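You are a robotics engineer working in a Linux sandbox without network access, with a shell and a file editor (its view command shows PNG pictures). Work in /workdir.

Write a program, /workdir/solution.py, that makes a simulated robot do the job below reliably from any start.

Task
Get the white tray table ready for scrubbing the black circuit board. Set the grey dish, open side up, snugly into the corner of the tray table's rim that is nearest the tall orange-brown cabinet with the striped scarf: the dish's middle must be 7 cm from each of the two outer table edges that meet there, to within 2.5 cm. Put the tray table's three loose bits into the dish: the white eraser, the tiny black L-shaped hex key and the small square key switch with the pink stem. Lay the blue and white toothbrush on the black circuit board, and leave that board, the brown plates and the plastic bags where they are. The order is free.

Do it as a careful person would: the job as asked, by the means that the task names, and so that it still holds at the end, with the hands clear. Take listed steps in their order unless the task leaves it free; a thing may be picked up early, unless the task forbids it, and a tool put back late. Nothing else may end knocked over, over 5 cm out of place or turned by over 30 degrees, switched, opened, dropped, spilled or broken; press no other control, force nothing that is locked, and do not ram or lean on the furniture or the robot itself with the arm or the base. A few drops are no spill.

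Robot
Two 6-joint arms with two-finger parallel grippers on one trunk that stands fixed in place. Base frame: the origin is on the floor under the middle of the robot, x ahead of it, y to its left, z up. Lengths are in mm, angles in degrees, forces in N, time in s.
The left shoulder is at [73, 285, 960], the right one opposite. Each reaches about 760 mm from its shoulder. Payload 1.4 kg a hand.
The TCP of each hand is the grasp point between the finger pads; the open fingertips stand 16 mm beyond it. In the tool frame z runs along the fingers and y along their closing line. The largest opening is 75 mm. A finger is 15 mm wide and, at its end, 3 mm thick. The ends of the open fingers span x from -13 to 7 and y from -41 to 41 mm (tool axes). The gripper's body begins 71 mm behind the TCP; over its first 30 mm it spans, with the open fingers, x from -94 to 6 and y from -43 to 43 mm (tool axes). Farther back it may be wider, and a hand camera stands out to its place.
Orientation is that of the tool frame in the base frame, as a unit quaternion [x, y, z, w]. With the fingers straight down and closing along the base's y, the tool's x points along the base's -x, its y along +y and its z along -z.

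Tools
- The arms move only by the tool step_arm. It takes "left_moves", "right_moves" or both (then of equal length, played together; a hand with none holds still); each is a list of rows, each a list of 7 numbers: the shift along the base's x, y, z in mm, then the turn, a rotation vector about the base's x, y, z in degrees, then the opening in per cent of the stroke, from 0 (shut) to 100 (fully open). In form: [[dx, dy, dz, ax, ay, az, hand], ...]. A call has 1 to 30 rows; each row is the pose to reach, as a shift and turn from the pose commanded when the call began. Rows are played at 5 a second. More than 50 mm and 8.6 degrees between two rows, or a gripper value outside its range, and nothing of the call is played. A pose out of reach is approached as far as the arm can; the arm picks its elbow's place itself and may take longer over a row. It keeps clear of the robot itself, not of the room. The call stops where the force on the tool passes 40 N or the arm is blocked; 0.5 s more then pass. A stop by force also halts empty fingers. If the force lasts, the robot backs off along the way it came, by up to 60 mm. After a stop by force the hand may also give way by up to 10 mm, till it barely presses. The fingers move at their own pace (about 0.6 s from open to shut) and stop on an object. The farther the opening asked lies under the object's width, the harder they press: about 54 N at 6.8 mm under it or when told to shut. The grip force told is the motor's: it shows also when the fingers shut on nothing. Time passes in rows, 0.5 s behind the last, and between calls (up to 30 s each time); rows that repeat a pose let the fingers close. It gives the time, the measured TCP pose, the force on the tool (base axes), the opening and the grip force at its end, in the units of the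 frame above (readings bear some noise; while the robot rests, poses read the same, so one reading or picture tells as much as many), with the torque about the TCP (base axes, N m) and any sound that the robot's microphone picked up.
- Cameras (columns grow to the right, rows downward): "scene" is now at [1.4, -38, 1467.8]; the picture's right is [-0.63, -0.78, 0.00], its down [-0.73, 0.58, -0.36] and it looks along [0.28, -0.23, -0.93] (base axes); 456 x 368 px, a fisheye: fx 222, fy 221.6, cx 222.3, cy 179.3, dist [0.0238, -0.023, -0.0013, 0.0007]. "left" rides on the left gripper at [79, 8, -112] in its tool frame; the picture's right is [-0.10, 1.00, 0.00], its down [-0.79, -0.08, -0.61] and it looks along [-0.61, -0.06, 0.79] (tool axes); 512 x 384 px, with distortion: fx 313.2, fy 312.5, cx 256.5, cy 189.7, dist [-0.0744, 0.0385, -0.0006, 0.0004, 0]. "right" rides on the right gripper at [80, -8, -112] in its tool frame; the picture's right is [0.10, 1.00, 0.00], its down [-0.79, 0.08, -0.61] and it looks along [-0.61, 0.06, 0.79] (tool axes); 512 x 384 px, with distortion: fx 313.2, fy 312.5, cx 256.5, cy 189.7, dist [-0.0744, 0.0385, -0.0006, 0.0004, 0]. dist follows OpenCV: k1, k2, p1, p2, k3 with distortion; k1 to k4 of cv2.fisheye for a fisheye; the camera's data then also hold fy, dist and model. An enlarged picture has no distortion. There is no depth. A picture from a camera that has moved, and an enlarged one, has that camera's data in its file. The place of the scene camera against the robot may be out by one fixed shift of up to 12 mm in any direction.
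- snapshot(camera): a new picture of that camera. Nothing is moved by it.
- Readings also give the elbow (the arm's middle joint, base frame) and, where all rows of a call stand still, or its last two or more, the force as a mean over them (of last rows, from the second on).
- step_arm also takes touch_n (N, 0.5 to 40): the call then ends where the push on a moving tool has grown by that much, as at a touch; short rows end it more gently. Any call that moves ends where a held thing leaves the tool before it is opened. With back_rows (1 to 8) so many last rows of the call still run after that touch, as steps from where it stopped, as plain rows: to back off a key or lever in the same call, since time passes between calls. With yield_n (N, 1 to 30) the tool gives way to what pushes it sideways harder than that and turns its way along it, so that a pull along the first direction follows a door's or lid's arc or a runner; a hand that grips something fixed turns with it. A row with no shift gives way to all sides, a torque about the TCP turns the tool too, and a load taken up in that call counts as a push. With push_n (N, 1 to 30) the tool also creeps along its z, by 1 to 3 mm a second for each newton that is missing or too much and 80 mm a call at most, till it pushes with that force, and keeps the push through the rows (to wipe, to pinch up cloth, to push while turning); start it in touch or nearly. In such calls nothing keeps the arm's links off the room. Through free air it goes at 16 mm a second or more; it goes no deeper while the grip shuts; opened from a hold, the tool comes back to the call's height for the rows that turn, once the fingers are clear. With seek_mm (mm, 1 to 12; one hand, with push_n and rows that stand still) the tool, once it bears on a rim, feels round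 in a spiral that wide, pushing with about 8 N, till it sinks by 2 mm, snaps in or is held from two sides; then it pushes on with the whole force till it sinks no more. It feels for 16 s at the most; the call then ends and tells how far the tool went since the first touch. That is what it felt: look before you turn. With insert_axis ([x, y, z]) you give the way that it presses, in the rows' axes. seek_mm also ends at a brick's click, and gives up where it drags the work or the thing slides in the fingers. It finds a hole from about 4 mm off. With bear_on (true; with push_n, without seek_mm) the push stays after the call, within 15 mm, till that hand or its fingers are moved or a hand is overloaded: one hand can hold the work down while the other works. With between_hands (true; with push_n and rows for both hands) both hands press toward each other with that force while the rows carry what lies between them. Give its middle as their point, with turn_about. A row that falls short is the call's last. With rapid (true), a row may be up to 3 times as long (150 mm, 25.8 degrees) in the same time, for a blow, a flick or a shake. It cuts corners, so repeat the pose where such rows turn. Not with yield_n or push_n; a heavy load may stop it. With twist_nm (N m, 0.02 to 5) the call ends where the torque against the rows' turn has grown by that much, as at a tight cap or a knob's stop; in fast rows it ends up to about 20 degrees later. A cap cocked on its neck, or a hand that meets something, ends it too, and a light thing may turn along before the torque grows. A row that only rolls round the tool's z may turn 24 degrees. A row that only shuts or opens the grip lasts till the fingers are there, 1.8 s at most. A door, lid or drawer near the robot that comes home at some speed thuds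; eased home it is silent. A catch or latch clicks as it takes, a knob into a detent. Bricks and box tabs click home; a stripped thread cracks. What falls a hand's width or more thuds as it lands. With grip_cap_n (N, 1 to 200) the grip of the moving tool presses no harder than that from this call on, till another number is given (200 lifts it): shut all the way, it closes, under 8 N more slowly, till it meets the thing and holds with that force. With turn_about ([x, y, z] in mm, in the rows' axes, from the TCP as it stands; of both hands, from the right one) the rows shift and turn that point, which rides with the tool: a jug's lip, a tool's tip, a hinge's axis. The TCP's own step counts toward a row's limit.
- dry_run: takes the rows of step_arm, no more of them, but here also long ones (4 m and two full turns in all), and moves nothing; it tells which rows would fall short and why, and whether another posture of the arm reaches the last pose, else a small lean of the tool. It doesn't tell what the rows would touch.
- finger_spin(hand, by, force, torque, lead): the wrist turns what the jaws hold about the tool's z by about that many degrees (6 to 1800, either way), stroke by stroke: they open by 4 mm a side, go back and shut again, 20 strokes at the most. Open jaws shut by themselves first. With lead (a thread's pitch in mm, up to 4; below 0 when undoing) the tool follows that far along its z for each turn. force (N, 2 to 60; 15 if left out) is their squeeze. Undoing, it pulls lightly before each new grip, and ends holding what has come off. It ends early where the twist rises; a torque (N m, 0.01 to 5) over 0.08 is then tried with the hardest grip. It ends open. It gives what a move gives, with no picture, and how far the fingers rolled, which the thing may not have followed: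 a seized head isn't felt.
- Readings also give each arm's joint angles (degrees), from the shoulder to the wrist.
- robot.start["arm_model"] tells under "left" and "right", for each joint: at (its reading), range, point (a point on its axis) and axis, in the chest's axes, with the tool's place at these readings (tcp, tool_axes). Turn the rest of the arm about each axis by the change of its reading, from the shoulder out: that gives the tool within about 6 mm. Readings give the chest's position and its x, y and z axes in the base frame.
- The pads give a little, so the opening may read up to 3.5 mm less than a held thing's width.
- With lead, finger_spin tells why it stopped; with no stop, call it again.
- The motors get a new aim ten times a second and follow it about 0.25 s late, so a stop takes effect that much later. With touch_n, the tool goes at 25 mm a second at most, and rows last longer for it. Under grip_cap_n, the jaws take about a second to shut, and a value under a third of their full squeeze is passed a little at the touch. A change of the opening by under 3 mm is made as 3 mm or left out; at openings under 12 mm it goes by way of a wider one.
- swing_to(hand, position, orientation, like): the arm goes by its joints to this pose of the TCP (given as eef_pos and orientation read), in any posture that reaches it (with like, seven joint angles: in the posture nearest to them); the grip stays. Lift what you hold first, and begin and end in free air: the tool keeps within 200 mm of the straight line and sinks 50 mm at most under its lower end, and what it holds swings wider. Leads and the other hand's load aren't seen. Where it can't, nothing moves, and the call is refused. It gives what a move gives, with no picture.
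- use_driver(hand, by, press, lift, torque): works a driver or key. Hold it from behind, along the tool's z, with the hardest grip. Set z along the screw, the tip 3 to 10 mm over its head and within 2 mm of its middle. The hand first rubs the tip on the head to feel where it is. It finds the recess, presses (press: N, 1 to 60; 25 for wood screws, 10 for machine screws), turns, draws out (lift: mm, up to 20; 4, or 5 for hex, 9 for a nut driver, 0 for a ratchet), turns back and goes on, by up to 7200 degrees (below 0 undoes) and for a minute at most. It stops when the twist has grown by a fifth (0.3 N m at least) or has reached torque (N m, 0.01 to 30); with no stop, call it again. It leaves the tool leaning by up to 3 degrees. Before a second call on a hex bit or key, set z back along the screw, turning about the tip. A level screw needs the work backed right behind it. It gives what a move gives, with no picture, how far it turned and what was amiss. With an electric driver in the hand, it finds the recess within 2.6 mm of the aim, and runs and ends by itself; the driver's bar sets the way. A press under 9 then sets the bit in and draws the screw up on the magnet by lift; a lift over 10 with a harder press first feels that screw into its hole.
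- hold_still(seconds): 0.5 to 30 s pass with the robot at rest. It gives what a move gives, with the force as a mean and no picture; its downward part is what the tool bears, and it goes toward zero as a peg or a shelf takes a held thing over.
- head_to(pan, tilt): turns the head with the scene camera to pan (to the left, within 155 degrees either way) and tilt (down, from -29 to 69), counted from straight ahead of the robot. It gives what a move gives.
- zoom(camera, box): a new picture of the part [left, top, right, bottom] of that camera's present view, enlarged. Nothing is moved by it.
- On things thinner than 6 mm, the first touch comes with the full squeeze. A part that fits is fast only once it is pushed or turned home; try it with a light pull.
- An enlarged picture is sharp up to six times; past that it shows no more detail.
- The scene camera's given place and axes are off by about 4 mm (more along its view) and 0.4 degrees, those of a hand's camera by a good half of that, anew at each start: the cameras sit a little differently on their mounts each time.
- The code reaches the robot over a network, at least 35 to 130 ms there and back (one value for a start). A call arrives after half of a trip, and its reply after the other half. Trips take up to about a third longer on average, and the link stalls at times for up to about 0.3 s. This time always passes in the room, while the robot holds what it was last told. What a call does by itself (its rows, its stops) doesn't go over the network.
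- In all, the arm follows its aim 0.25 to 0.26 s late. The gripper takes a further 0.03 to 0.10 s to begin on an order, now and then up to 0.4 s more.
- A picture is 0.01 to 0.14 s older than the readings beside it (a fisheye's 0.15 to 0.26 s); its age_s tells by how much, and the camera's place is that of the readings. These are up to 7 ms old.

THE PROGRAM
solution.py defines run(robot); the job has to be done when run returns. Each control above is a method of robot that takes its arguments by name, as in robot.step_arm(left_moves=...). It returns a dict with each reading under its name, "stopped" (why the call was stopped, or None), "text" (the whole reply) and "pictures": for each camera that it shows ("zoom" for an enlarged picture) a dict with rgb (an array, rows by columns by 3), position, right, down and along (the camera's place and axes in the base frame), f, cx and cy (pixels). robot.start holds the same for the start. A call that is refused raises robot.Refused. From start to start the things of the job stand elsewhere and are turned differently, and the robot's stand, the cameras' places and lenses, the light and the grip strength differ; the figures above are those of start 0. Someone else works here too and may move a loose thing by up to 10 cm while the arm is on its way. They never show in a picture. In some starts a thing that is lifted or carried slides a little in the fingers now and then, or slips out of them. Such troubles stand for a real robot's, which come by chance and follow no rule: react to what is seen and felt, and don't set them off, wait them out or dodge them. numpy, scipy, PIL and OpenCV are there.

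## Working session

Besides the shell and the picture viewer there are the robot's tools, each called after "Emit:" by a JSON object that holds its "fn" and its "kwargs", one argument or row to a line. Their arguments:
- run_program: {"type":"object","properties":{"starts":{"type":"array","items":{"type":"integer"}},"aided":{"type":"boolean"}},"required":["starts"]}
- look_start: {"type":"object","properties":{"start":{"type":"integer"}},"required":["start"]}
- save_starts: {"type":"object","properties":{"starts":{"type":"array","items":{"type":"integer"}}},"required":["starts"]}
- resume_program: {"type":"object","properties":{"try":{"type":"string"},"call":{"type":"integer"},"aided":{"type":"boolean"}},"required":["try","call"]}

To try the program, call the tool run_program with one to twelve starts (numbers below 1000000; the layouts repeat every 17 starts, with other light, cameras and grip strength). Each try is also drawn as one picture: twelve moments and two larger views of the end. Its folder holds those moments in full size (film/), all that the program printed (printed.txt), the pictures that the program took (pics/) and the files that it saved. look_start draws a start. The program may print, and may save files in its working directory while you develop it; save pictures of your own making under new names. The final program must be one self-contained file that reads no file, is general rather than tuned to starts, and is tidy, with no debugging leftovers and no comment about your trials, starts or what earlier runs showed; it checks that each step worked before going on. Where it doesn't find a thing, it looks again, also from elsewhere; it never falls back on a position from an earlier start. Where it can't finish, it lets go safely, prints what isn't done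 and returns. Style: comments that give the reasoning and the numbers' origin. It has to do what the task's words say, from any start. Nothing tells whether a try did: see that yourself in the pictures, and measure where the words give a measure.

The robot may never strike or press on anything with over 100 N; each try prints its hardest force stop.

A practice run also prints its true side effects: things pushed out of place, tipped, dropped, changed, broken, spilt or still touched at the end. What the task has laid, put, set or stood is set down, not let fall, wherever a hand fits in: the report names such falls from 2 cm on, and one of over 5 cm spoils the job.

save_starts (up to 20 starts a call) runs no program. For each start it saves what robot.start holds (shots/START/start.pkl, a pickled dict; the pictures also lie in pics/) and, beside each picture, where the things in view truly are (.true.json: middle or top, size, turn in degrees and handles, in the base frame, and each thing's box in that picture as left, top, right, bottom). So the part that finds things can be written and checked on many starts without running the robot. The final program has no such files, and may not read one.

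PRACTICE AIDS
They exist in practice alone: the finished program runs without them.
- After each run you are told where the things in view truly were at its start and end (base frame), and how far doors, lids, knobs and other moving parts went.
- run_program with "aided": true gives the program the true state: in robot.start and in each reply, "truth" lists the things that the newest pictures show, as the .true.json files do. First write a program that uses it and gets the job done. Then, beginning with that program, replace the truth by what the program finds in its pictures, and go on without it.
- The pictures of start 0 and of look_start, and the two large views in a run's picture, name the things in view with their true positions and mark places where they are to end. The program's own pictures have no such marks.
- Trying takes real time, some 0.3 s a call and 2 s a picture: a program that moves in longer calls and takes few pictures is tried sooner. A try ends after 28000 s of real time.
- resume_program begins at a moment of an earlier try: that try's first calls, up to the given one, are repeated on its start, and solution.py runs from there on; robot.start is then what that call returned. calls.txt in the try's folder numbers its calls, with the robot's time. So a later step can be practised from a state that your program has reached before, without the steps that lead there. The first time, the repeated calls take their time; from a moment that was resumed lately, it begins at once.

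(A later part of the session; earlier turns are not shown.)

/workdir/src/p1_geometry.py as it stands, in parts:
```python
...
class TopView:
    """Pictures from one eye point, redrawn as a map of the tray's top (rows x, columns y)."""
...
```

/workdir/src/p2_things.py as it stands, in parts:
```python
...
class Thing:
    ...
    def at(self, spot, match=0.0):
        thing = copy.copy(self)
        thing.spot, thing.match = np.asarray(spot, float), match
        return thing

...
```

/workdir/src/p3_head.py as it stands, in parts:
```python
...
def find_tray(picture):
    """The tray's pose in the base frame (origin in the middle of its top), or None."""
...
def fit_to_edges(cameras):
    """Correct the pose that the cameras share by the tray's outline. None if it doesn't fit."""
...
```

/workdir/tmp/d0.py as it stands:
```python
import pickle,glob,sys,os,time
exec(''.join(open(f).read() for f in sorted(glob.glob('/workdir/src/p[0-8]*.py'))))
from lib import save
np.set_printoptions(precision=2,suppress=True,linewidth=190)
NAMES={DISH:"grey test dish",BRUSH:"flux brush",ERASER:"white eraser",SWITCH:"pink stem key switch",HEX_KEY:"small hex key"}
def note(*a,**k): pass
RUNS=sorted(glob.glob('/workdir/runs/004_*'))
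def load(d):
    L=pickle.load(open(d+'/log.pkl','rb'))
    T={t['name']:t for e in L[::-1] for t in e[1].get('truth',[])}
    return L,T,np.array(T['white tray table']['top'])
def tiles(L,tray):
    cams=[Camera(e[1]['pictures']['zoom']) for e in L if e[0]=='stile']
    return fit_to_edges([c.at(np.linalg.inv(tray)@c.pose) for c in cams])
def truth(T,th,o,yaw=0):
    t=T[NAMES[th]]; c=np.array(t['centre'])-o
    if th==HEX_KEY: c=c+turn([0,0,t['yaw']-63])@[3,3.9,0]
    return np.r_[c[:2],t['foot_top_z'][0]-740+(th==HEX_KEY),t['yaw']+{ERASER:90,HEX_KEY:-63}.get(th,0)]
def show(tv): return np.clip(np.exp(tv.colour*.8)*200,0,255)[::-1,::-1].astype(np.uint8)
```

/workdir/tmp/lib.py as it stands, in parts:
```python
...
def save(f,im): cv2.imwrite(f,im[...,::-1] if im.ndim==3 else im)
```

Emit:
{"fn": "run_program", "kwargs": {
  "starts": [105,118,204,307,410,514,617,720,823,926,1029,1132]
}}

```text
start 105: the program ran to its end; ended at 347 s after 174 calls; force stops 0; side effects: none; picture: runs/013_start105/film.png
truly, at the start (base frame, mm): grey test dish middle [491.0, -275.0, 749.0], turned 5.0 degrees; white tray table top [550.0, -150.0, 740.0], turned 180.0 degrees; white eraser middle [327.0, -169.0, 746.0], turned -162.0 degrees; test dish top [491.0, -275.0, 744.0], turned 5.0 degrees; small hex key middle [403.0, -172.0, 742.0], turned -143.0 degrees; flux brush middle [470.0, -108.0, 748.0], turned 179.0 degrees; black circuit board middle [468.0, -37.0, 747.0], turned 180.0 degrees; flat pin box middle [368.0, -406.0, 703.0], turned 160.0 degrees; small white carton middle [472.0, -406.0, 711.0], turned -178.0 degrees; brown stepped plate middle [466.0, -36.0, 744.0], turned 180.0 degrees; brown stepped plate middle [466.0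, -36.0, 741.0], turned 180.0 degrees; kitchen scale middle [330.0, 230.0, 749.0], turned 180.0 degrees; coiled black cable middle [540.0, -416.0, 701.0]; striped scarf middle [121.0, -456.0, 776.0]; card coaster middle [611.0, -402.0, 701.0], turned -155.0 degrees; audio jack middle [607.0, 7.0, 743.0], turned 173.0 degrees
truly, at the end (base frame, mm): grey test dish middle [367.0, -286.0, 749.0], turned 0.0 degrees; white tray table top [550.0, -150.0, 740.0], turned 180.0 degrees; white eraser middle [342.0, -279.0, 750.0], turned -179.0 degrees; test dish top [367.0, -286.0, 744.0], turned 0.0 degrees; small hex key middle [395.0, -259.0, 746.0], turned -119.0 degrees; pink stem key switch middle [392.0, -297.0, 751.0], turned -104.0 degrees; flux brush middle [470.0, -49.0, 756.0], turned -178.0 degrees; black circuit board middle [468.0, -37.0, 747.0], turned 180.0 degrees; kitchen scale middle [330.0, 230.0, 749.0], turned 180.0 degrees; sponge middle [275.0, 450.0, 756.0]; striped scarf middle [121.0, -456.0, 776.0]; flat pin box middle [368.0, -406.0, 703.0], turned 160.0 degrees; black probe middle [526.0, 243.0, 745.0], turned -90.0 degrees; small white carton middle [472.0, -406.0, 711.0], turned -178.0 degrees; red probe middle [571.0, 243.0, 745.0], turned -91.0 degrees; black shawl middle [165.0, -488.0, 671.0]
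All is in its place.

start 118: the simulator could not run this start; take another

start 204: the program ran to its end; ended at 359 s after 180 calls; force stops 0; side effects: none; picture: runs/013_start204/film.png
truly, at the start (base frame, mm): grey test dish middle [521.0, -278.0, 749.0], turned 7.0 degrees; white tray table top [550.0, -150.0, 740.0], turned -180.0 degrees; white eraser middle [360.0, -161.0, 746.0], turned 71.0 degrees; test dish top [521.0, -278.0, 744.0], turned 7.0 degrees; small hex key middle [446.0, -179.0, 742.0], turned 40.0 degrees; pink stem key switch middle [540.0, -160.0, 747.0], turned -22.0 degrees; flux brush middle [440.0, -120.0, 748.0], turned -180.0 degrees; black circuit board middle [468.0, -36.0, 747.0], turned 180.0 degrees; brown stepped plate middle [466.0, -36.0, 744.0], turned 180.0 degrees; brown stepped plate middle [466.0, -36.0, 741.0], turned 180.0 degrees; kitchen scale middle [330.0, 230.0, 749.0], turned 180.0 degrees; flat pin box middle [368.0, -406.0, 703.0], turned 160.0 degrees; striped scarf middle [121.0, -456.0, 776.0]; kitchen scale tare button middle [275.0, 316.0, 759.0], slid to -0.0 (shut 0.0, open 2.0); small white carton middle [472.0, -406.0, 711.0], turned -178.0 degrees; audio jack middle [607.0, 7.0, 743.0], turned 173.0 degrees
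truly, at the end (base frame, mm): grey test dish middle [366.0, -284.0, 749.0], turned 0.0 degrees; white tray table top [550.0, -150.0, 740.0], turned -180.0 degrees; white eraser middle [349.0, -293.0, 750.0], turned 60.0 degrees; test dish top [366.0, -284.0, 744.0], turned 0.0 degrees; small hex key middle [357.0, -257.0, 746.0], turned 48.0 degrees; pink stem key switch middle [390.0, -265.0, 751.0], turned 2.0 degrees; flux brush middle [466.0, -53.0, 756.0], turned -177.0 degrees; black circuit board middle [468.0, -36.0, 747.0], turned -180.0 degrees; kitchen scale middle [330.0, 230.0, 749.0], turned 180.0 degrees; sponge middle [275.0, 450.0, 756.0]; striped scarf middle [121.0, -456.0, 776.0]; flat pin box middle [368.0, -406.0, 703.0], turned 160.0 degrees; black probe middle [526.0, 243.0, 745.0], turned -90.0 degrees; small white carton middle [472.0, -406.0, 711.0], turned -178.0 degrees; red probe middle [571.0, 243.0, 745.0], turned -91.0 degrees; black shawl middle [165.0, -488.0, 671.0]
truly, parts that move: kitchen scale tare button slides from 0 (shut) to 2 (open) mm: -0 at the start, -0 to -0 on the way, -0 at the end
All is in its place.

start 307: the program ran to its end; ended at 326 s after 180 calls; force stops 0; side effects: none; picture: runs/013_start307/film.png
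truly, at the start (base frame, mm): grey test dish middle [512.0, -285.0, 749.0], turned -180.0 degrees; white tray table top [550.0, -150.0, 740.0], turned 180.0 degrees; white eraser middle [336.0, -185.0, 746.0], turned 93.0 degrees; test dish top [512.0, -285.0, 744.0], turned -180.0 degrees; small hex key middle [394.0, -186.0, 742.0], turned 55.0 degrees; pink stem key switch middle [569.0, -198.0, 747.0], turned 43.0 degrees; flux brush middle [493.0, -128.0, 748.0], turned 173.0 degrees; black circuit board middle [468.0, -37.0, 747.0], turned 180.0 degrees; kitchen scale middle [330.0, 230.0, 749.0], turned 180.0 degrees; flat pin box middle [368.0, -406.0, 703.0], turned 160.0 degrees; brown stepped plate middle [466.0, -36.0, 744.0], turned 180.0 degrees; brown stepped plate middle [466.0, -36.0, 741.0], turned 180.0 degrees; striped scarf middle [121.0, -456.0, 776.0]; small white carton middle [472.0, -406.0, 711.0], turned -178.0 degrees; black shawl middle [165.0, -488.0, 671.0]; coiled black cable middle [540.0, -416.0, 701.0]
truly, at the end (base frame, mm): grey test dish middle [367.0, -286.0, 749.0], turned -180.0 degrees; white tray table top [550.0, -150.0, 740.0], turned 180.0 degrees; white eraser middle [351.0, -300.0, 750.0], turned 92.0 degrees; test dish top [367.0, -286.0, 744.0], turned -180.0 degrees; small hex key middle [340.0, -260.0, 746.0], turned 68.0 degrees; pink stem key switch middle [398.0, -266.0, 751.0], turned 46.0 degrees; flux brush middle [472.0, -52.0, 756.0], turned -178.0 degrees; black circuit board middle [468.0, -36.0, 747.0], turned 180.0 degrees; kitchen scale middle [330.0, 230.0, 749.0], turned 180.0 degrees; sponge middle [275.0, 450.0, 756.0]; striped scarf middle [121.0, -456.0, 776.0]; flat pin box middle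 [368.0, -406.0, 703.0], turned 160.0 degrees; black probe middle [526.0, 243.0, 745.0], turned -90.0 degrees; small white carton middle [472.0, -406.0, 711.0], turned -178.0 degrees; red probe middle [571.0, 243.0, 745.0], turned -91.0 degrees; black shawl middle [165.0, -488.0, 671.0]
All is in its place.

start 410: the program ran to its end; ended at 336 s after 173 calls; force stops 0; side effects: none; picture: runs/013_start410/film.png
truly, at the start (base frame, mm): grey test dish middle [573.0, -243.0, 749.0], turned -95.0 degrees; white tray table top [600.0, -150.0, 740.0], turned 180.0 degrees; white eraser middle [387.0, -167.0, 746.0], turned -99.0 degrees; test dish top [573.0, -243.0, 744.0], turned -95.0 degrees; pink stem key switch middle [437.0, -173.0, 747.0], turned 158.0 degrees; flux brush middle [490.0, -120.0, 748.0], turned 180.0 degrees; black circuit board middle [518.0, -37.0, 747.0], turned 180.0 degrees; flat pin box middle [418.0, -406.0, 703.0], turned 160.0 degrees; kitchen scale middle [380.0, 230.0, 749.0], turned 180.0 degrees; brown stepped plate middle [516.0, -36.0, 744.0], turned 180.0 degrees; brown stepped plate middle [516.0, -36.0, 741.0], turned 180.0 degrees; striped scarf middle [171.0, -456.0, 776.0]; small white carton middle [522.0, -406.0, 711.0], turned -178.0 degrees; coiled black cable middle [590.0, -416.0, 701.0]; black shawl middle [215.0, -488.0, 671.0]; card coaster middle [661.0, -402.0, 701.0], turned -155.0 degrees
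truly, at the end (base frame, mm): grey test dish middle [406.0, -276.0, 749.0], turned -90.0 degrees; white tray table top [600.0, -150.0, 740.0], turned 180.0 degrees; white eraser middle [402.0, -298.0, 750.0], turned -89.0 degrees; test dish top [406.0, -276.0, 744.0], turned -90.0 degrees; small hex key middle [429.0, -260.0, 746.0], turned -145.0 degrees; pink stem key switch middle [390.0, -245.0, 751.0], turned 165.0 degrees; flux brush middle [511.0, -54.0, 756.0], turned -178.0 degrees; black circuit board middle [518.0, -36.0, 747.0], turned -180.0 degrees; kitchen scale middle [380.0, 230.0, 749.0], turned 180.0 degrees; sponge middle [325.0, 450.0, 756.0]; striped scarf middle [171.0, -456.0, 776.0]; flat pin box middle [418.0, -406.0, 703.0], turned 160.0 degrees; black probe middle [576.0, 243.0, 745.0], turned -90.0 degrees; black shawl middle [215.0, -488.0, 671.0]; small white carton middle [522.0, -406.0, 711.0], turned -178.0 degrees; red probe middle [621.0, 243.0, 745.0], turned -91.0 degrees
All is in its place.

start 514: the program ran to its end; ended at 1241 s after 646 calls; force stops 0; side effects: none; picture: runs/013_start514/film.png
truly, at the start (base frame, mm): grey test dish middle [515.0, -301.0, 749.0], turned -3.0 degrees; white tray table top [600.0, -200.0, 740.0], turned 180.0 degrees; white eraser middle [452.0, -220.0, 746.0], turned 82.0 degrees; test dish top [515.0, -301.0, 744.0], turned -3.0 degrees; pink stem key switch middle [621.0, -298.0, 747.0], turned -136.0 degrees; flux brush middle [490.0, -170.0, 748.0], turned 180.0 degrees; black circuit board middle [518.0, -87.0, 747.0], turned 180.0 degrees; kitchen scale middle [380.0, 180.0, 749.0], turned 180.0 degrees; brown stepped plate middle [516.0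, -86.0, 744.0], turned 180.0 degrees; brown stepped plate middle [516.0, -86.0, 741.0], turned 180.0 degrees; striped scarf middle [171.0, -506.0, 776.0]; flat pin box middle [418.0, -456.0, 703.0], turned 160.0 degrees; small white carton middle [522.0, -456.0, 711.0], turned -178.0 degrees; black probe middle [576.0, 193.0, 745.0], turned -90.0 degrees; audio jack middle [657.0, -43.0, 743.0], turned 173.0 degrees; narrow red and cream diode strip middle [655.0, -84.0, 742.0], turned 93.0 degrees
truly, at the end (base frame, mm): grey test dish middle [509.0, -423.0, 746.0], turned 3.0 degrees; white tray table top [600.0, -200.0, 740.0], turned 180.0 degrees; white eraser middle [489.0, -434.0, 743.0], turned 96.0 degrees; test dish top [509.0, -422.0, 741.0], turned 3.0 degrees; small hex key middle [486.0, -324.0, 742.0], turned 71.0 degrees; pink stem key switch middle [527.0, -455.0, 738.0], turned -137.0 degrees; flux brush middle [584.0, -54.0, 757.0], turned -176.0 degrees; black circuit board middle [592.0, -39.0, 749.0], turned -179.0 degrees; kitchen scale middle [380.0, 180.0, 749.0], turned 180.0 degrees; sponge middle [325.0, 400.0, 756.0]; striped scarf middle [171.0, -506.0, 776.0]; flat pin box middle [418.0, -456.0, 703.0], turned 160.0 degrees; black probe middle [576.0, 193.0, 745.0], turned -90.0 degrees; black shawl middle [215.0, -538.0, 671.0]; small white carton middle [522.0, -456.0, 711.0], turned -178.0 degrees; short masking tape middle [456.0, 553.0, 745.0]
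Setback with the hex key: it is not seen where it was.
Setback with the hex key: nothing is felt under the hand.
Not done, or not seen to be: eraser, key switch, hex key, grey dish.

start 617: the program did not end by itself; ended at 55 s after 26 calls; force stops 0; side effects: none; picture: runs/013_start617/film.png
truly, at the start (base frame, mm): grey test dish middle [510.0, -270.0, 749.0], turned -180.0 degrees; white tray table top [550.0, -150.0, 740.0], turned -180.0 degrees; white eraser middle [370.0, -196.0, 746.0], turned 89.0 degrees; test dish top [510.0, -270.0, 744.0], turned -180.0 degrees; small hex key middle [424.0, -172.0, 742.0], turned 125.0 degrees; pink stem key switch middle [574.0, -160.0, 747.0], turned 24.0 degrees; flux brush middle [440.0, -120.0, 748.0], turned -180.0 degrees; black circuit board middle [468.0, -36.0, 747.0], turned 180.0 degrees; brown stepped plate middle [466.0, -36.0, 744.0], turned 180.0 degrees; brown stepped plate middle [466.0, -36.0, 741.0], turned 180.0 degrees; kitchen scale middle [330.0, 230.0, 749.0], turned 180.0 degrees; flat pin box middle [368.0, -406.0, 703.0], turned 160.0 degrees; striped scarf middle [121.0, -456.0, 776.0]; small white carton middle [472.0, -406.0, 711.0], turned -178.0 degrees; kitchen scale tare button middle [275.0, 316.0, 759.0], slid to -0.0 (shut 0.0, open 2.0); audio jack middle [607.0, 7.0, 743.0], turned 173.0 degrees
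truly, at the end (base frame, mm): grey test dish middle [510.0, -270.0, 749.0], turned -180.0 degrees; white tray table top [550.0, -150.0, 740.0], turned -180.0 degrees; white eraser middle [370.0, -196.0, 746.0], turned 89.0 degrees; small hex key middle [424.0, -172.0, 742.0], turned 125.0 degrees; pink stem key switch middle [574.0, -160.0, 747.0], turned 24.0 degrees; flux brush middle [440.0, -120.0, 748.0], turned -180.0 degrees; black circuit board middle [468.0, -36.0, 747.0], turned 180.0 degrees; brown stepped plate middle [466.0, -36.0, 744.0], turned 180.0 degrees; brown stepped plate middle [466.0, -36.0, 741.0], turned 180.0 degrees; kitchen scale middle [330.0, 230.0, 749.0], turned 180.0 degrees; flat pin box middle [368.0, -406.0, 703.0], turned 160.0 degrees; small white carton middle [472.0, -406.0, 711.0], turned -178.0 degrees; sponge middle [275.0, 450.0, 756.0]; wide pink and cream diode strip middle [649.0, -169.0, 742.0], turned 146.0 degrees; narrow red and cream diode strip middle [605.0, -34.0, 742.0], turned 93.0 degrees; labelled clear parts bag middle [655.0, -162.0, 743.0]
truly, parts that move: kitchen scale tare button slides from 0 (shut) to 2 (open) mm: -0 at the start, -0 to -0 on the way, -0 at the end

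start 720: the simulator could not run this start; take another

start 823: the program ran to its end; ended at 344 s after 177 calls; force stops 0; side effects: none; picture: runs/013_start823/film.png
truly, at the start (base frame, mm): grey test dish middle [464.0, -259.0, 749.0], turned 3.0 degrees; white tray table top [550.0, -150.0, 740.0], turned -180.0 degrees; white eraser middle [344.0, -161.0, 746.0], turned -88.0 degrees; test dish top [464.0, -259.0, 744.0], turned 3.0 degrees; pink stem key switch middle [598.0, -281.0, 747.0], turned -178.0 degrees; flux brush middle [440.0, -120.0, 748.0], turned -180.0 degrees; black circuit board middle [468.0, -36.0, 747.0], turned 180.0 degrees; brown stepped plate middle [466.0, -36.0, 744.0], turned 180.0 degrees; brown stepped plate middle [466.0, -36.0, 741.0], turned 180.0 degrees; kitchen scale middle [330.0, 230.0, 749.0], turned 180.0 degrees; striped scarf middle [121.0, -456.0, 776.0]; flat pin box middle [368.0, -406.0, 703.0], turned 160.0 degrees; audio jack middle [607.0, 7.0, 743.0], turned 173.0 degrees; narrow red and cream diode strip middle [605.0, -34.0, 742.0], turned 93.0 degrees; black probe middle [526.0, 243.0, 745.0], turned -90.0 degrees; reset switch middle [615.0, 15.0, 743.0], turned 156.0 degrees
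truly, at the end (base frame, mm): grey test dish middle [366.0, -286.0, 749.0], turned 0.0 degrees; white tray table top [550.0, -150.0, 740.0], turned -180.0 degrees; white eraser middle [353.0, -272.0, 750.0], turned -90.0 degrees; test dish top [366.0, -286.0, 744.0], turned 0.0 degrees; small hex key middle [337.0, -304.0, 746.0], turned 55.0 degrees; pink stem key switch middle [393.0, -296.0, 751.0], turned -179.0 degrees; flux brush middle [472.0, -49.0, 756.0], turned -178.0 degrees; black circuit board middle [468.0, -36.0, 747.0], turned -180.0 degrees; kitchen scale middle [330.0, 230.0, 749.0], turned 180.0 degrees; sponge middle [275.0, 450.0, 756.0]; striped scarf middle [121.0, -456.0, 776.0]; flat pin box middle [368.0, -406.0, 703.0], turned 160.0 degrees; black probe middle [526.0, 243.0, 745.0], turned -90.0 degrees; small white carton middle [472.0, -406.0, 711.0], turned -178.0 degrees; red probe middle [571.0, 243.0, 745.0], turned -91.0 degrees; black shawl middle [165.0, -488.0, 671.0]
All is in its place.

start 926: the program ran to its end; ended at 331 s after 177 calls; force stops 0; side effects: none; picture: runs/013_start926/film.png
truly, at the start (base frame, mm): grey test dish middle [510.0, -270.0, 749.0], turned 180.0 degrees; white tray table top [550.0, -150.0, 740.0], turned 180.0 degrees; white eraser middle [368.0, -184.0, 746.0], turned 11.0 degrees; test dish top [510.0, -270.0, 744.0], turned 180.0 degrees; pink stem key switch middle [491.0, -149.0, 747.0], turned -92.0 degrees; flux brush middle [404.0, -114.0, 748.0], turned -4.0 degrees; black circuit board middle [468.0, -37.0, 747.0], turned 180.0 degrees; small white carton middle [472.0, -406.0, 711.0], turned -178.0 degrees; flat pin box middle [368.0, -406.0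, 703.0], turned 160.0 degrees; coiled black cable middle [540.0, -416.0, 701.0]; card coaster middle [611.0, -402.0, 701.0], turned -155.0 degrees; brown stepped plate middle [466.0, -36.0, 744.0], turned 180.0 degrees; brown stepped plate middle [466.0, -36.0, 741.0], turned 180.0 degrees; kitchen scale middle [330.0, 230.0, 749.0], turned 180.0 degrees; wide pink and cream diode strip middle [649.0, -169.0, 742.0], turned 146.0 degrees; 12-way socket strip middle [687.0, -245.0, 742.0], turned 93.0 degrees
truly, at the end (base frame, mm): grey test dish middle [366.0, -285.0, 749.0], turned 180.0 degrees; white tray table top [550.0, -150.0, 740.0], turned 180.0 degrees; white eraser middle [345.0, -286.0, 750.0], turned 1.0 degrees; test dish top [366.0, -285.0, 744.0], turned 180.0 degrees; small hex key middle [386.0, -299.0, 746.0], turned 54.0 degrees; pink stem key switch middle [395.0, -263.0, 751.0], turned -92.0 degrees; flux brush middle [468.0, -55.0, 756.0], turned 3.0 degrees; black circuit board middle [467.0, -36.0, 747.0], turned 180.0 degrees; kitchen scale middle [330.0, 230.0, 749.0], turned 180.0 degrees; sponge middle [275.0, 450.0, 756.0]; striped scarf middle [121.0, -456.0, 776.0]; flat pin box middle [368.0, -406.0, 703.0], turned 160.0 degrees; black probe middle [526.0, 243.0, 745.0], turned -90.0 degrees; small white carton middle [472.0, -406.0, 711.0], turned -178.0 degrees; red probe middle [571.0, 243.0, 745.0], turned -91.0 degrees; black shawl middle [165.0, -488.0, 671.0]
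truly, parts that move: kitchen scale tare button slides from 0 (shut) to 2 (open) mm: -0 at the start, -0 to -0 on the way, -0 at the end
All is in its place.

start 1029: the program ran to its end; ended at 373 s after 178 calls; force stops 0; side effects: none; picture: runs/013_start1029/film.png
truly, at the start (base frame, mm): grey test dish middle [497.0, -268.0, 749.0], turned 175.0 degrees; white tray table top [550.0, -150.0, 740.0], turned -180.0 degrees; white eraser middle [350.0, -167.0, 746.0], turned -17.0 degrees; test dish top [497.0, -268.0, 744.0], turned 175.0 degrees; small hex key middle [405.0, -198.0, 742.0], turned -91.0 degrees; flux brush middle [502.0, -125.0, 748.0], turned -178.0 degrees; black circuit board middle [468.0, -36.0, 747.0], turned 180.0 degrees; flat pin box middle [368.0, -406.0, 703.0], turned 160.0 degrees; small white carton middle [472.0, -406.0, 711.0], turned -178.0 degrees; brown stepped plate middle [466.0, -36.0, 744.0], turned 180.0 degrees; brown stepped plate middle [466.0, -36.0, 741.0], turned 180.0 degrees; kitchen scale middle [330.0, 230.0, 749.0], turned 180.0 degrees; coiled black cable middle [540.0, -416.0, 701.0]; striped scarf middle [121.0, -456.0, 776.0]; kitchen scale tare button middle [275.0, 316.0, 759.0], slid to -0.0 (shut 0.0, open 2.0); card coaster middle [611.0, -402.0, 701.0], turned -155.0 degrees
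truly, at the end (base frame, mm): grey test dish middle [366.0, -286.0, 749.0], turned -180.0 degrees; white tray table top [550.0, -150.0, 740.0], turned -180.0 degrees; white eraser middle [347.0, -279.0, 750.0], turned -14.0 degrees; test dish top [366.0, -286.0, 744.0], turned -180.0 degrees; small hex key middle [390.0, -266.0, 746.0], turned -85.0 degrees; pink stem key switch middle [396.0, -302.0, 751.0], turned -179.0 degrees; flux brush middle [468.0, -53.0, 756.0], turned -178.0 degrees; black circuit board middle [468.0, -36.0, 747.0], turned -180.0 degrees; kitchen scale middle [330.0, 230.0, 749.0], turned 180.0 degrees; sponge middle [275.0, 450.0, 756.0]; striped scarf middle [121.0, -456.0, 776.0]; flat pin box middle [368.0, -406.0, 703.0], turned 160.0 degrees; black probe middle [526.0, 243.0, 745.0], turned -90.0 degrees; small white carton middle [472.0, -406.0, 711.0], turned -178.0 degrees; red probe middle [571.0, 243.0, 745.0], turned -91.0 degrees; black shawl middle [165.0, -488.0, 671.0]
truly, parts that move: kitchen scale tare button slides from 0 (shut) to 2 (open) mm: -0 at the start, -0 to -0 on the way, -0 at the end
Setback with the eraser: it is not seen where it was.
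All is in its place.

start 1132: the program ran to its end; ended at 393 s after 193 calls; force stops 0; side effects: none; picture: runs/013_start1132/film.png
truly, at the start (base frame, mm): grey test dish middle [579.0, -275.0, 749.0], turned -177.0 degrees; white tray table top [550.0, -150.0, 740.0], turned -180.0 degrees; white eraser middle [332.0, -187.0, 746.0], turned -84.0 degrees; test dish top [579.0, -275.0, 744.0], turned -177.0 degrees; small hex key middle [560.0, -179.0, 742.0], turned 45.0 degrees; pink stem key switch middle [436.0, -190.0, 747.0], turned -118.0 degrees; flux brush middle [491.0, -135.0, 748.0], turned -1.0 degrees; black circuit board middle [468.0, -36.0, 747.0], turned 180.0 degrees; brown stepped plate middle [466.0, -36.0, 744.0], turned 180.0 degrees; brown stepped plate middle [466.0, -36.0, 741.0], turned 180.0 degrees; kitchen scale middle [330.0, 230.0, 749.0], turned 180.0 degrees; striped scarf middle [121.0, -456.0, 776.0]; flat pin box middle [368.0, -406.0, 703.0], turned 160.0 degrees; small white carton middle [472.0, -406.0, 711.0], turned -178.0 degrees; audio jack middle [607.0, 7.0, 743.0], turned 173.0 degrees; black shawl middle [165.0, -488.0, 671.0]
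truly, at the end (base frame, mm): grey test dish middle [367.0, -286.0, 749.0], turned -180.0 degrees; white tray table top [550.0, -150.0, 740.0], turned -180.0 degrees; white eraser middle [353.0, -300.0, 750.0], turned -90.0 degrees; test dish top [367.0, -286.0, 744.0], turned -180.0 degrees; small hex key middle [380.0, -265.0, 746.0], turned 50.0 degrees; pink stem key switch middle [343.0, -261.0, 751.0], turned -106.0 degrees; flux brush middle [468.0, -50.0, 756.0], turned 3.0 degrees; black circuit board middle [468.0, -36.0, 747.0], turned 180.0 degrees; kitchen scale middle [330.0, 230.0, 749.0], turned 180.0 degrees; sponge middle [275.0, 450.0, 756.0]; striped scarf middle [121.0, -456.0, 776.0]; flat pin box middle [368.0, -406.0, 703.0], turned 160.0 degrees; black probe middle [526.0, 243.0, 745.0], turned -90.0 degrees; small white carton middle [472.0, -406.0, 711.0], turned -178.0 degrees; red probe middle [571.0, 243.0, 745.0], turned -91.0 degrees; black shawl middle [165.0, -488.0, 671.0]
Setback with the key switch: the fingers shut to 19 mm.
All is in its place.
```

```bash
cd /workdir/runs; cat 013_start617/printed.txt; tail -5 013_start617/calls.txt | cut -c1-300; ls -la --time-style=full-iso 013_start617 013_start617/pics | tail -30; ls -d 013*; cut -c1-200 013_start514/calls.txt | sed -n '1,3p;84,135p'
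```

```text
22 39.3 s zoom
23 52.3 s step_arm
24 52.4 s snapshot
25 54.1 s step_arm
26 55.2 s step_arm
-rw-r--r-- 1 agent agent    266 1970-01-01 00:00:00.000000000 +0000 003_scene.json
-rw-r--r-- 1 agent agent 256266 1970-01-01 00:00:00.000000000 +0000 003_scene.png
-rw-r--r-- 1 agent agent    190 1970-01-01 00:00:00.000000000 +0000 004_zoom.json
-rw-r--r-- 1 agent agent 287464 1970-01-01 00:00:00.000000000 +0000 004_zoom.png
-rw-r--r-- 1 agent agent    190 1970-01-01 00:00:00.000000000 +0000 005_zoom.json
-rw-r--r-- 1 agent agent 287344 1970-01-01 00:00:00.000000000 +0000 005_zoom.png
-rw-r--r-- 1 agent agent    192 1970-01-01 00:00:00.000000000 +0000 006_zoom.json
-rw-r--r-- 1 agent agent 295535 1970-01-01 00:00:00.000000000 +0000 006_zoom.png
-rw-r--r-- 1 agent agent    191 1970-01-01 00:00:00.000000000 +0000 007_zoom.json
-rw-r--r-- 1 agent agent 288654 1970-01-01 00:00:00.000000000 +0000 007_zoom.png
-rw-r--r-- 1 agent agent    276 1970-01-01 00:00:00.000000000 +0000 010_right.json
-rw-r--r-- 1 agent agent 265224 1970-01-01 00:00:00.000000000 +0000 010_right.png
-rw-r--r-- 1 agent agent    277 1970-01-01 00:00:00.000000000 +0000 012_right.json
-rw-r--r-- 1 agent agent 257381 1970-01-01 00:00:00.000000000 +0000 012_right.png
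-rw-r--r-- 1 agent agent    273 1970-01-01 00:00:00.000000000 +0000 015_right.json
-rw-r--r-- 1 agent agent 265520 1970-01-01 00:00:00.000000000 +0000 015_right.png
-rw-r--r-- 1 agent agent    273 1970-01-01 00:00:00.000000000 +0000 017_right.json
-rw-r--r-- 1 agent agent 255916 1970-01-01 00:00:00.000000000 +0000 017_right.png
-rw-r--r-- 1 agent agent    275 1970-01-01 00:00:00.000000000 +0000 020_right.json
-rw-r--r-- 1 agent agent 266671 1970-01-01 00:00:00.000000000 +0000 020_right.png
-rw-r--r-- 1 agent agent    191 1970-01-01 00:00:00.000000000 +0000 023_zoom.json
-rw-r--r-- 1 agent agent 287280 1970-01-01 00:00:00.000000000 +0000 023_zoom.png
-rw-r--r-- 1 agent agent    190 1970-01-01 00:00:00.000000000 +0000 024_zoom.json
-rw-r--r-- 1 agent agent 287762 1970-01-01 00:00:00.000000000 +0000 024_zoom.png
-rw-r--r-- 1 agent agent    192 1970-01-01 00:00:00.000000000 +0000 025_zoom.json
-rw-r--r-- 1 agent agent 295703 1970-01-01 00:00:00.000000000 +0000 025_zoom.png
-rw-r--r-- 1 agent agent    191 1970-01-01 00:00:00.000000000 +0000 026_zoom.json
-rw-r--r-- 1 agent agent 288445 1970-01-01 00:00:00.000000000 +0000 026_zoom.png
-rw-r--r-- 1 agent agent    274 1970-01-01 00:00:00.000000000 +0000 029_right.json
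-rw-r--r-- 1 agent agent 248397 1970-01-01 00:00:00.000000000 +0000 029_right.png
013_start1029
013_start105
013_start1132
013_start118
013_start204
013_start307
013_start410
013_start514
013_start617
013_start720
013_start823
013_start926
1 3.2 s step_arm
2 4.8 s head_to
3 4.9 s snapshot
84 138.9 s step_arm
85 139.2 s zoom
86 139.6 s zoom
87 139.9 s zoom
88 140.3 s zoom
89 171.1 s step_arm
90 172.8 s step_arm
91 173.1 s snapshot
92 176.9 s step_arm
93 177.2 s zoom
94 177.5 s zoom
95 177.8 s zoom
96 178.2 s zoom
97 189.8 s step_arm
98 191.8 s step_arm
99 192.1 s snapshot
100 194.3 s step_arm
101 195.7 s step_arm
102 196.8 s step_arm
103 198.2 s step_arm
104 199.7 s step_arm
105 201.1 s step_arm
106 204.1 s step_arm
107 205.9 s step_arm
108 207.7 s step_arm
109 209.0 s step_arm
110 210.2 s step_arm
111 211.6 s step_arm
112 213.0 s step_arm
113 214.9 s step_arm
114 216.4 s step_arm
115 217.8 s step_arm
116 219.3 s step_arm
117 220.6 s step_arm
118 222.1 s step_arm
119 223.3 s step_arm
120 225.2 s step_arm
121 227.5 s step_arm
122 228.8 s step_arm
123 230.4 s step_arm
124 232.0 s step_arm
125 233.4 s step_arm
126 234.8 s step_arm
127 236.6 s step_arm
128 238.1 s step_arm
129 240.4 s step_arm
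130 242.2 s step_arm
131 243.5 s step_arm
132 244.7 s step_arm
133 246.0 s step_arm
134 247.6 s step_arm
135 249.2 s step_arm
```

View /workdir/runs/013_start514/film.png

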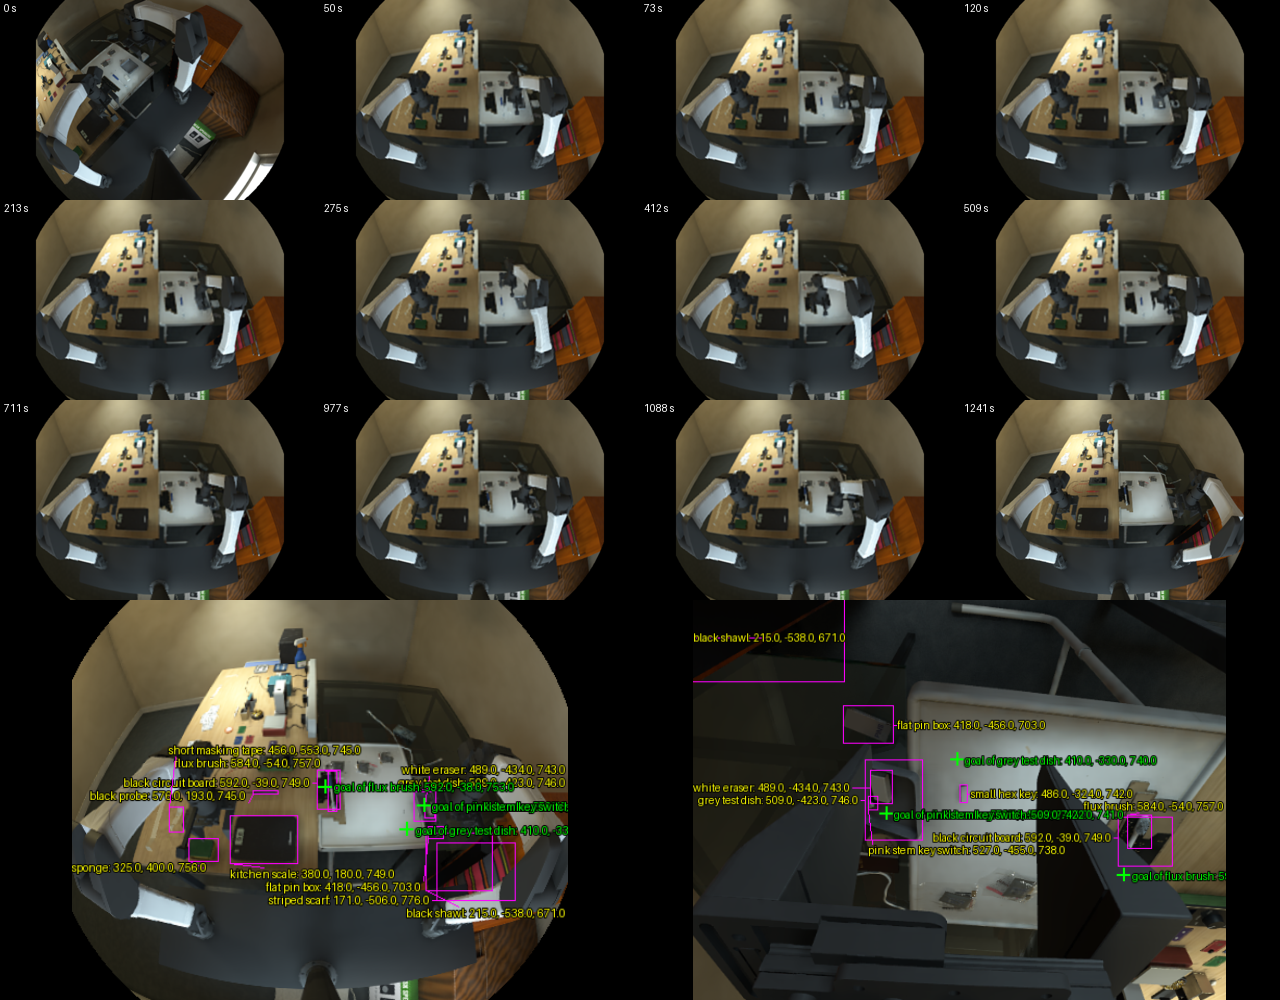

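```bash
cd /workdir/tmp; cat ../runs/013_start514/pics/004_zoom.json; echo; cat ../runs/013_start514/pics/003_scene.json; echo; cat > pv.py <<'E'
# pv.py run idx,idx : mosaics from a try's saved pictures
from d0 import *
import json
from PIL import Image
def pic(f):
    d=json.load(open(f[:-3]+'json')); d['rgb']=np.array(Image.open(f).convert('RGB')); return d
def psurveys(d):
    fs=sorted(glob.glob('/workdir/runs/'+d+'/pics/*.png'),key=lambda f:int(os.path.basename(f).split('_')[0]))
    tray=find_tray(pic([f for f in fs if 'scene' in f][-1])); z=[f for f in fs if 'zoom' in f]; S=[]
    for i in range(0,len(z),4):
        S.append((os.path.basename(z[i])[:3],[c.at(np.linalg.inv(tray)@c.pose) for c in map(Camera,map(pic,z[i:i+4]))]))
    return S,tray
if __name__=='__main__':
    ims=[]
    for a in sys.argv[1:]:
        d,ks=a.split(':'); S,tray=psurveys(d); print([s[0] for s in S])
        for k in ks.split(','):
            c=S[int(k)][1]; ims.append(show(TopView(fit_to_edges(c) or c,(-265,-235),(150,215),.85)))
    while len(ims)>3 and len(ims)%3: ims.append(ims[0]*0)
    save('/workdir/tmp/a.png',np.vstack([np.hstack(ims[i:i+3]) for i in range(0,len(ims),3)]))
E
python pv.py 013_start514:1,2,3,4,5,-1
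```

```text
{"position": [33.6, -0.1, 1484.6], "right": [-0.0011, -1.0, 0.0], "down": [-0.8199, 0.0009, -0.5725], "along": [0.5725, -0.0007, -0.8199], "f": 1222.7, "cx": -260.9, "cy": 76.9, "age_s": 0.229}
{"position": [33.6, -0.1, 1484.6], "right": [-0.0012, -1.0, 0.0], "down": [-0.8199, 0.001, -0.5725], "along": [0.5725, -0.0007, -0.8199], "f": 222.0, "cx": 222.3, "cy": 179.3, "fy": 221.6, "dist": [0.0238, -0.023, -0.0013, 0.0007], "model": "fisheye", "age_s": 0.251}
['004', '023', '064', '102', '111', '162', '195', '330', '461', '594']
```

View /workdir/tmp/a.png

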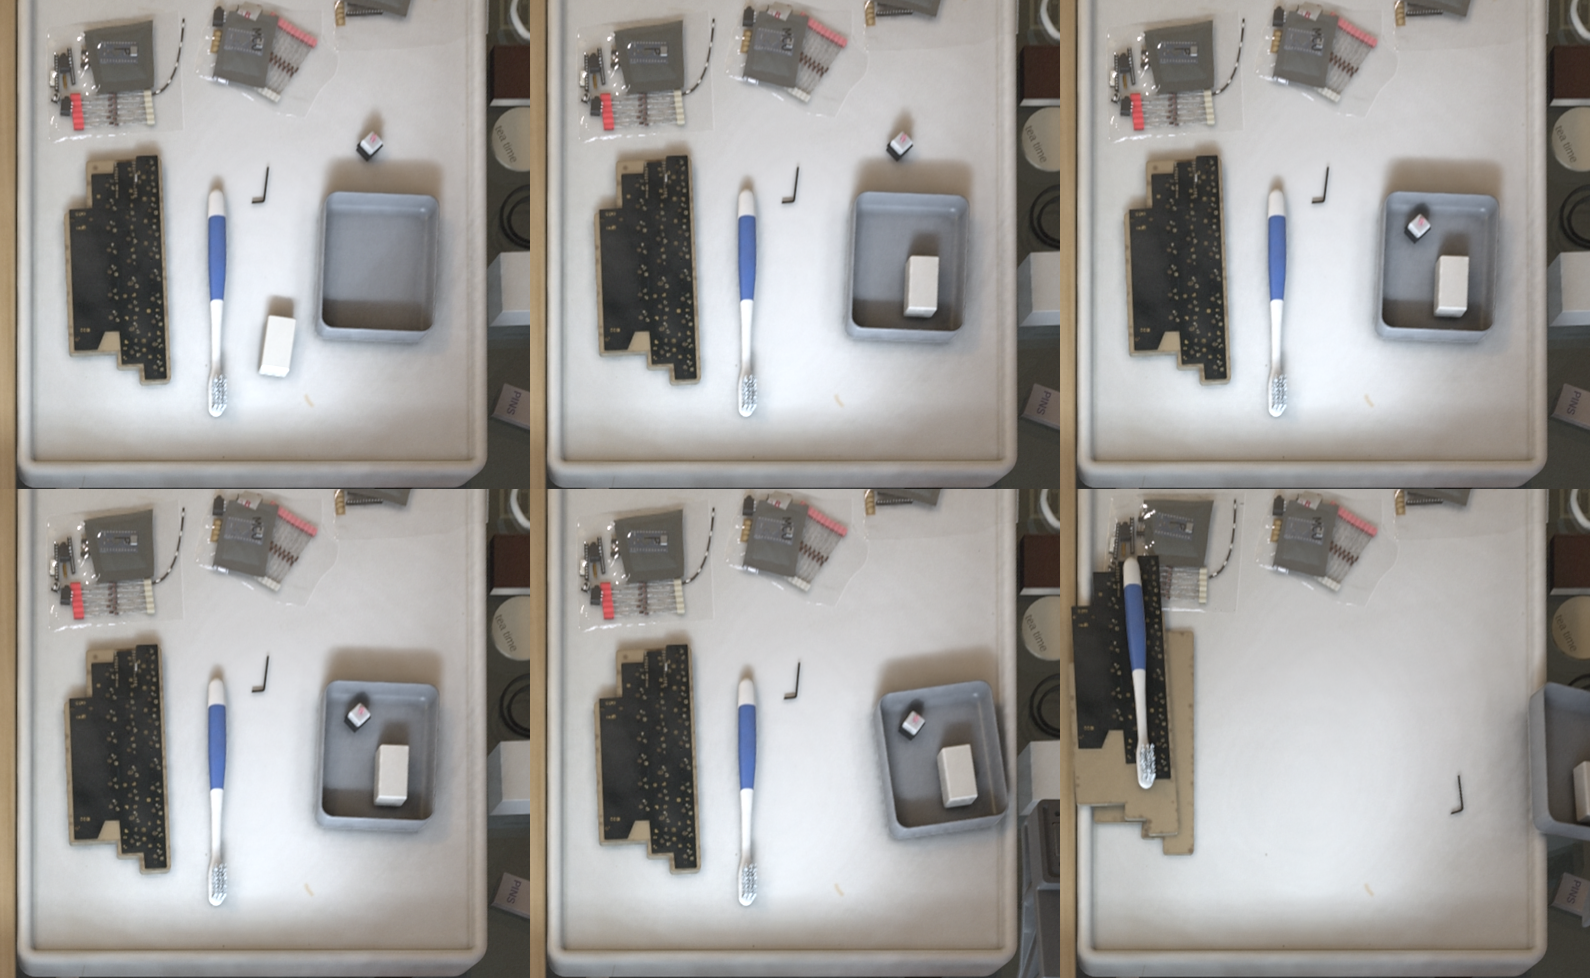

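```bash
cd /workdir; ls; ls runs | tail -20; wc -l src/*.py; cat build.sh
```

```text
build.sh
pics
runs
shots
solution.py
src
src_bak010
start0
tmp
011_start44
011_start48
012_start51
012_start53
012_start55
012_start57
012_start59
012_start62
013_start1029
013_start105
013_start1132
013_start118
013_start204
013_start307
013_start410
013_start514
013_start617
013_start720
013_start823
013_start926
   41 src/dev.py
   28 src/p0_head.py
  213 src/p1_geometry.py
  360 src/p2_things.py
  147 src/p3_head.py
  138 src/p4_calibration.py
  170 src/p5_arm.py
  153 src/p6_plan.py
  279 src/p7_job.py
   61 src/x1.py
   31 src/x2.py
   17 src/x3.py
 1638 total
#!/bin/sh
cd /workdir/src; cat p[0-8]*.py "$@" > ../solution.py
```

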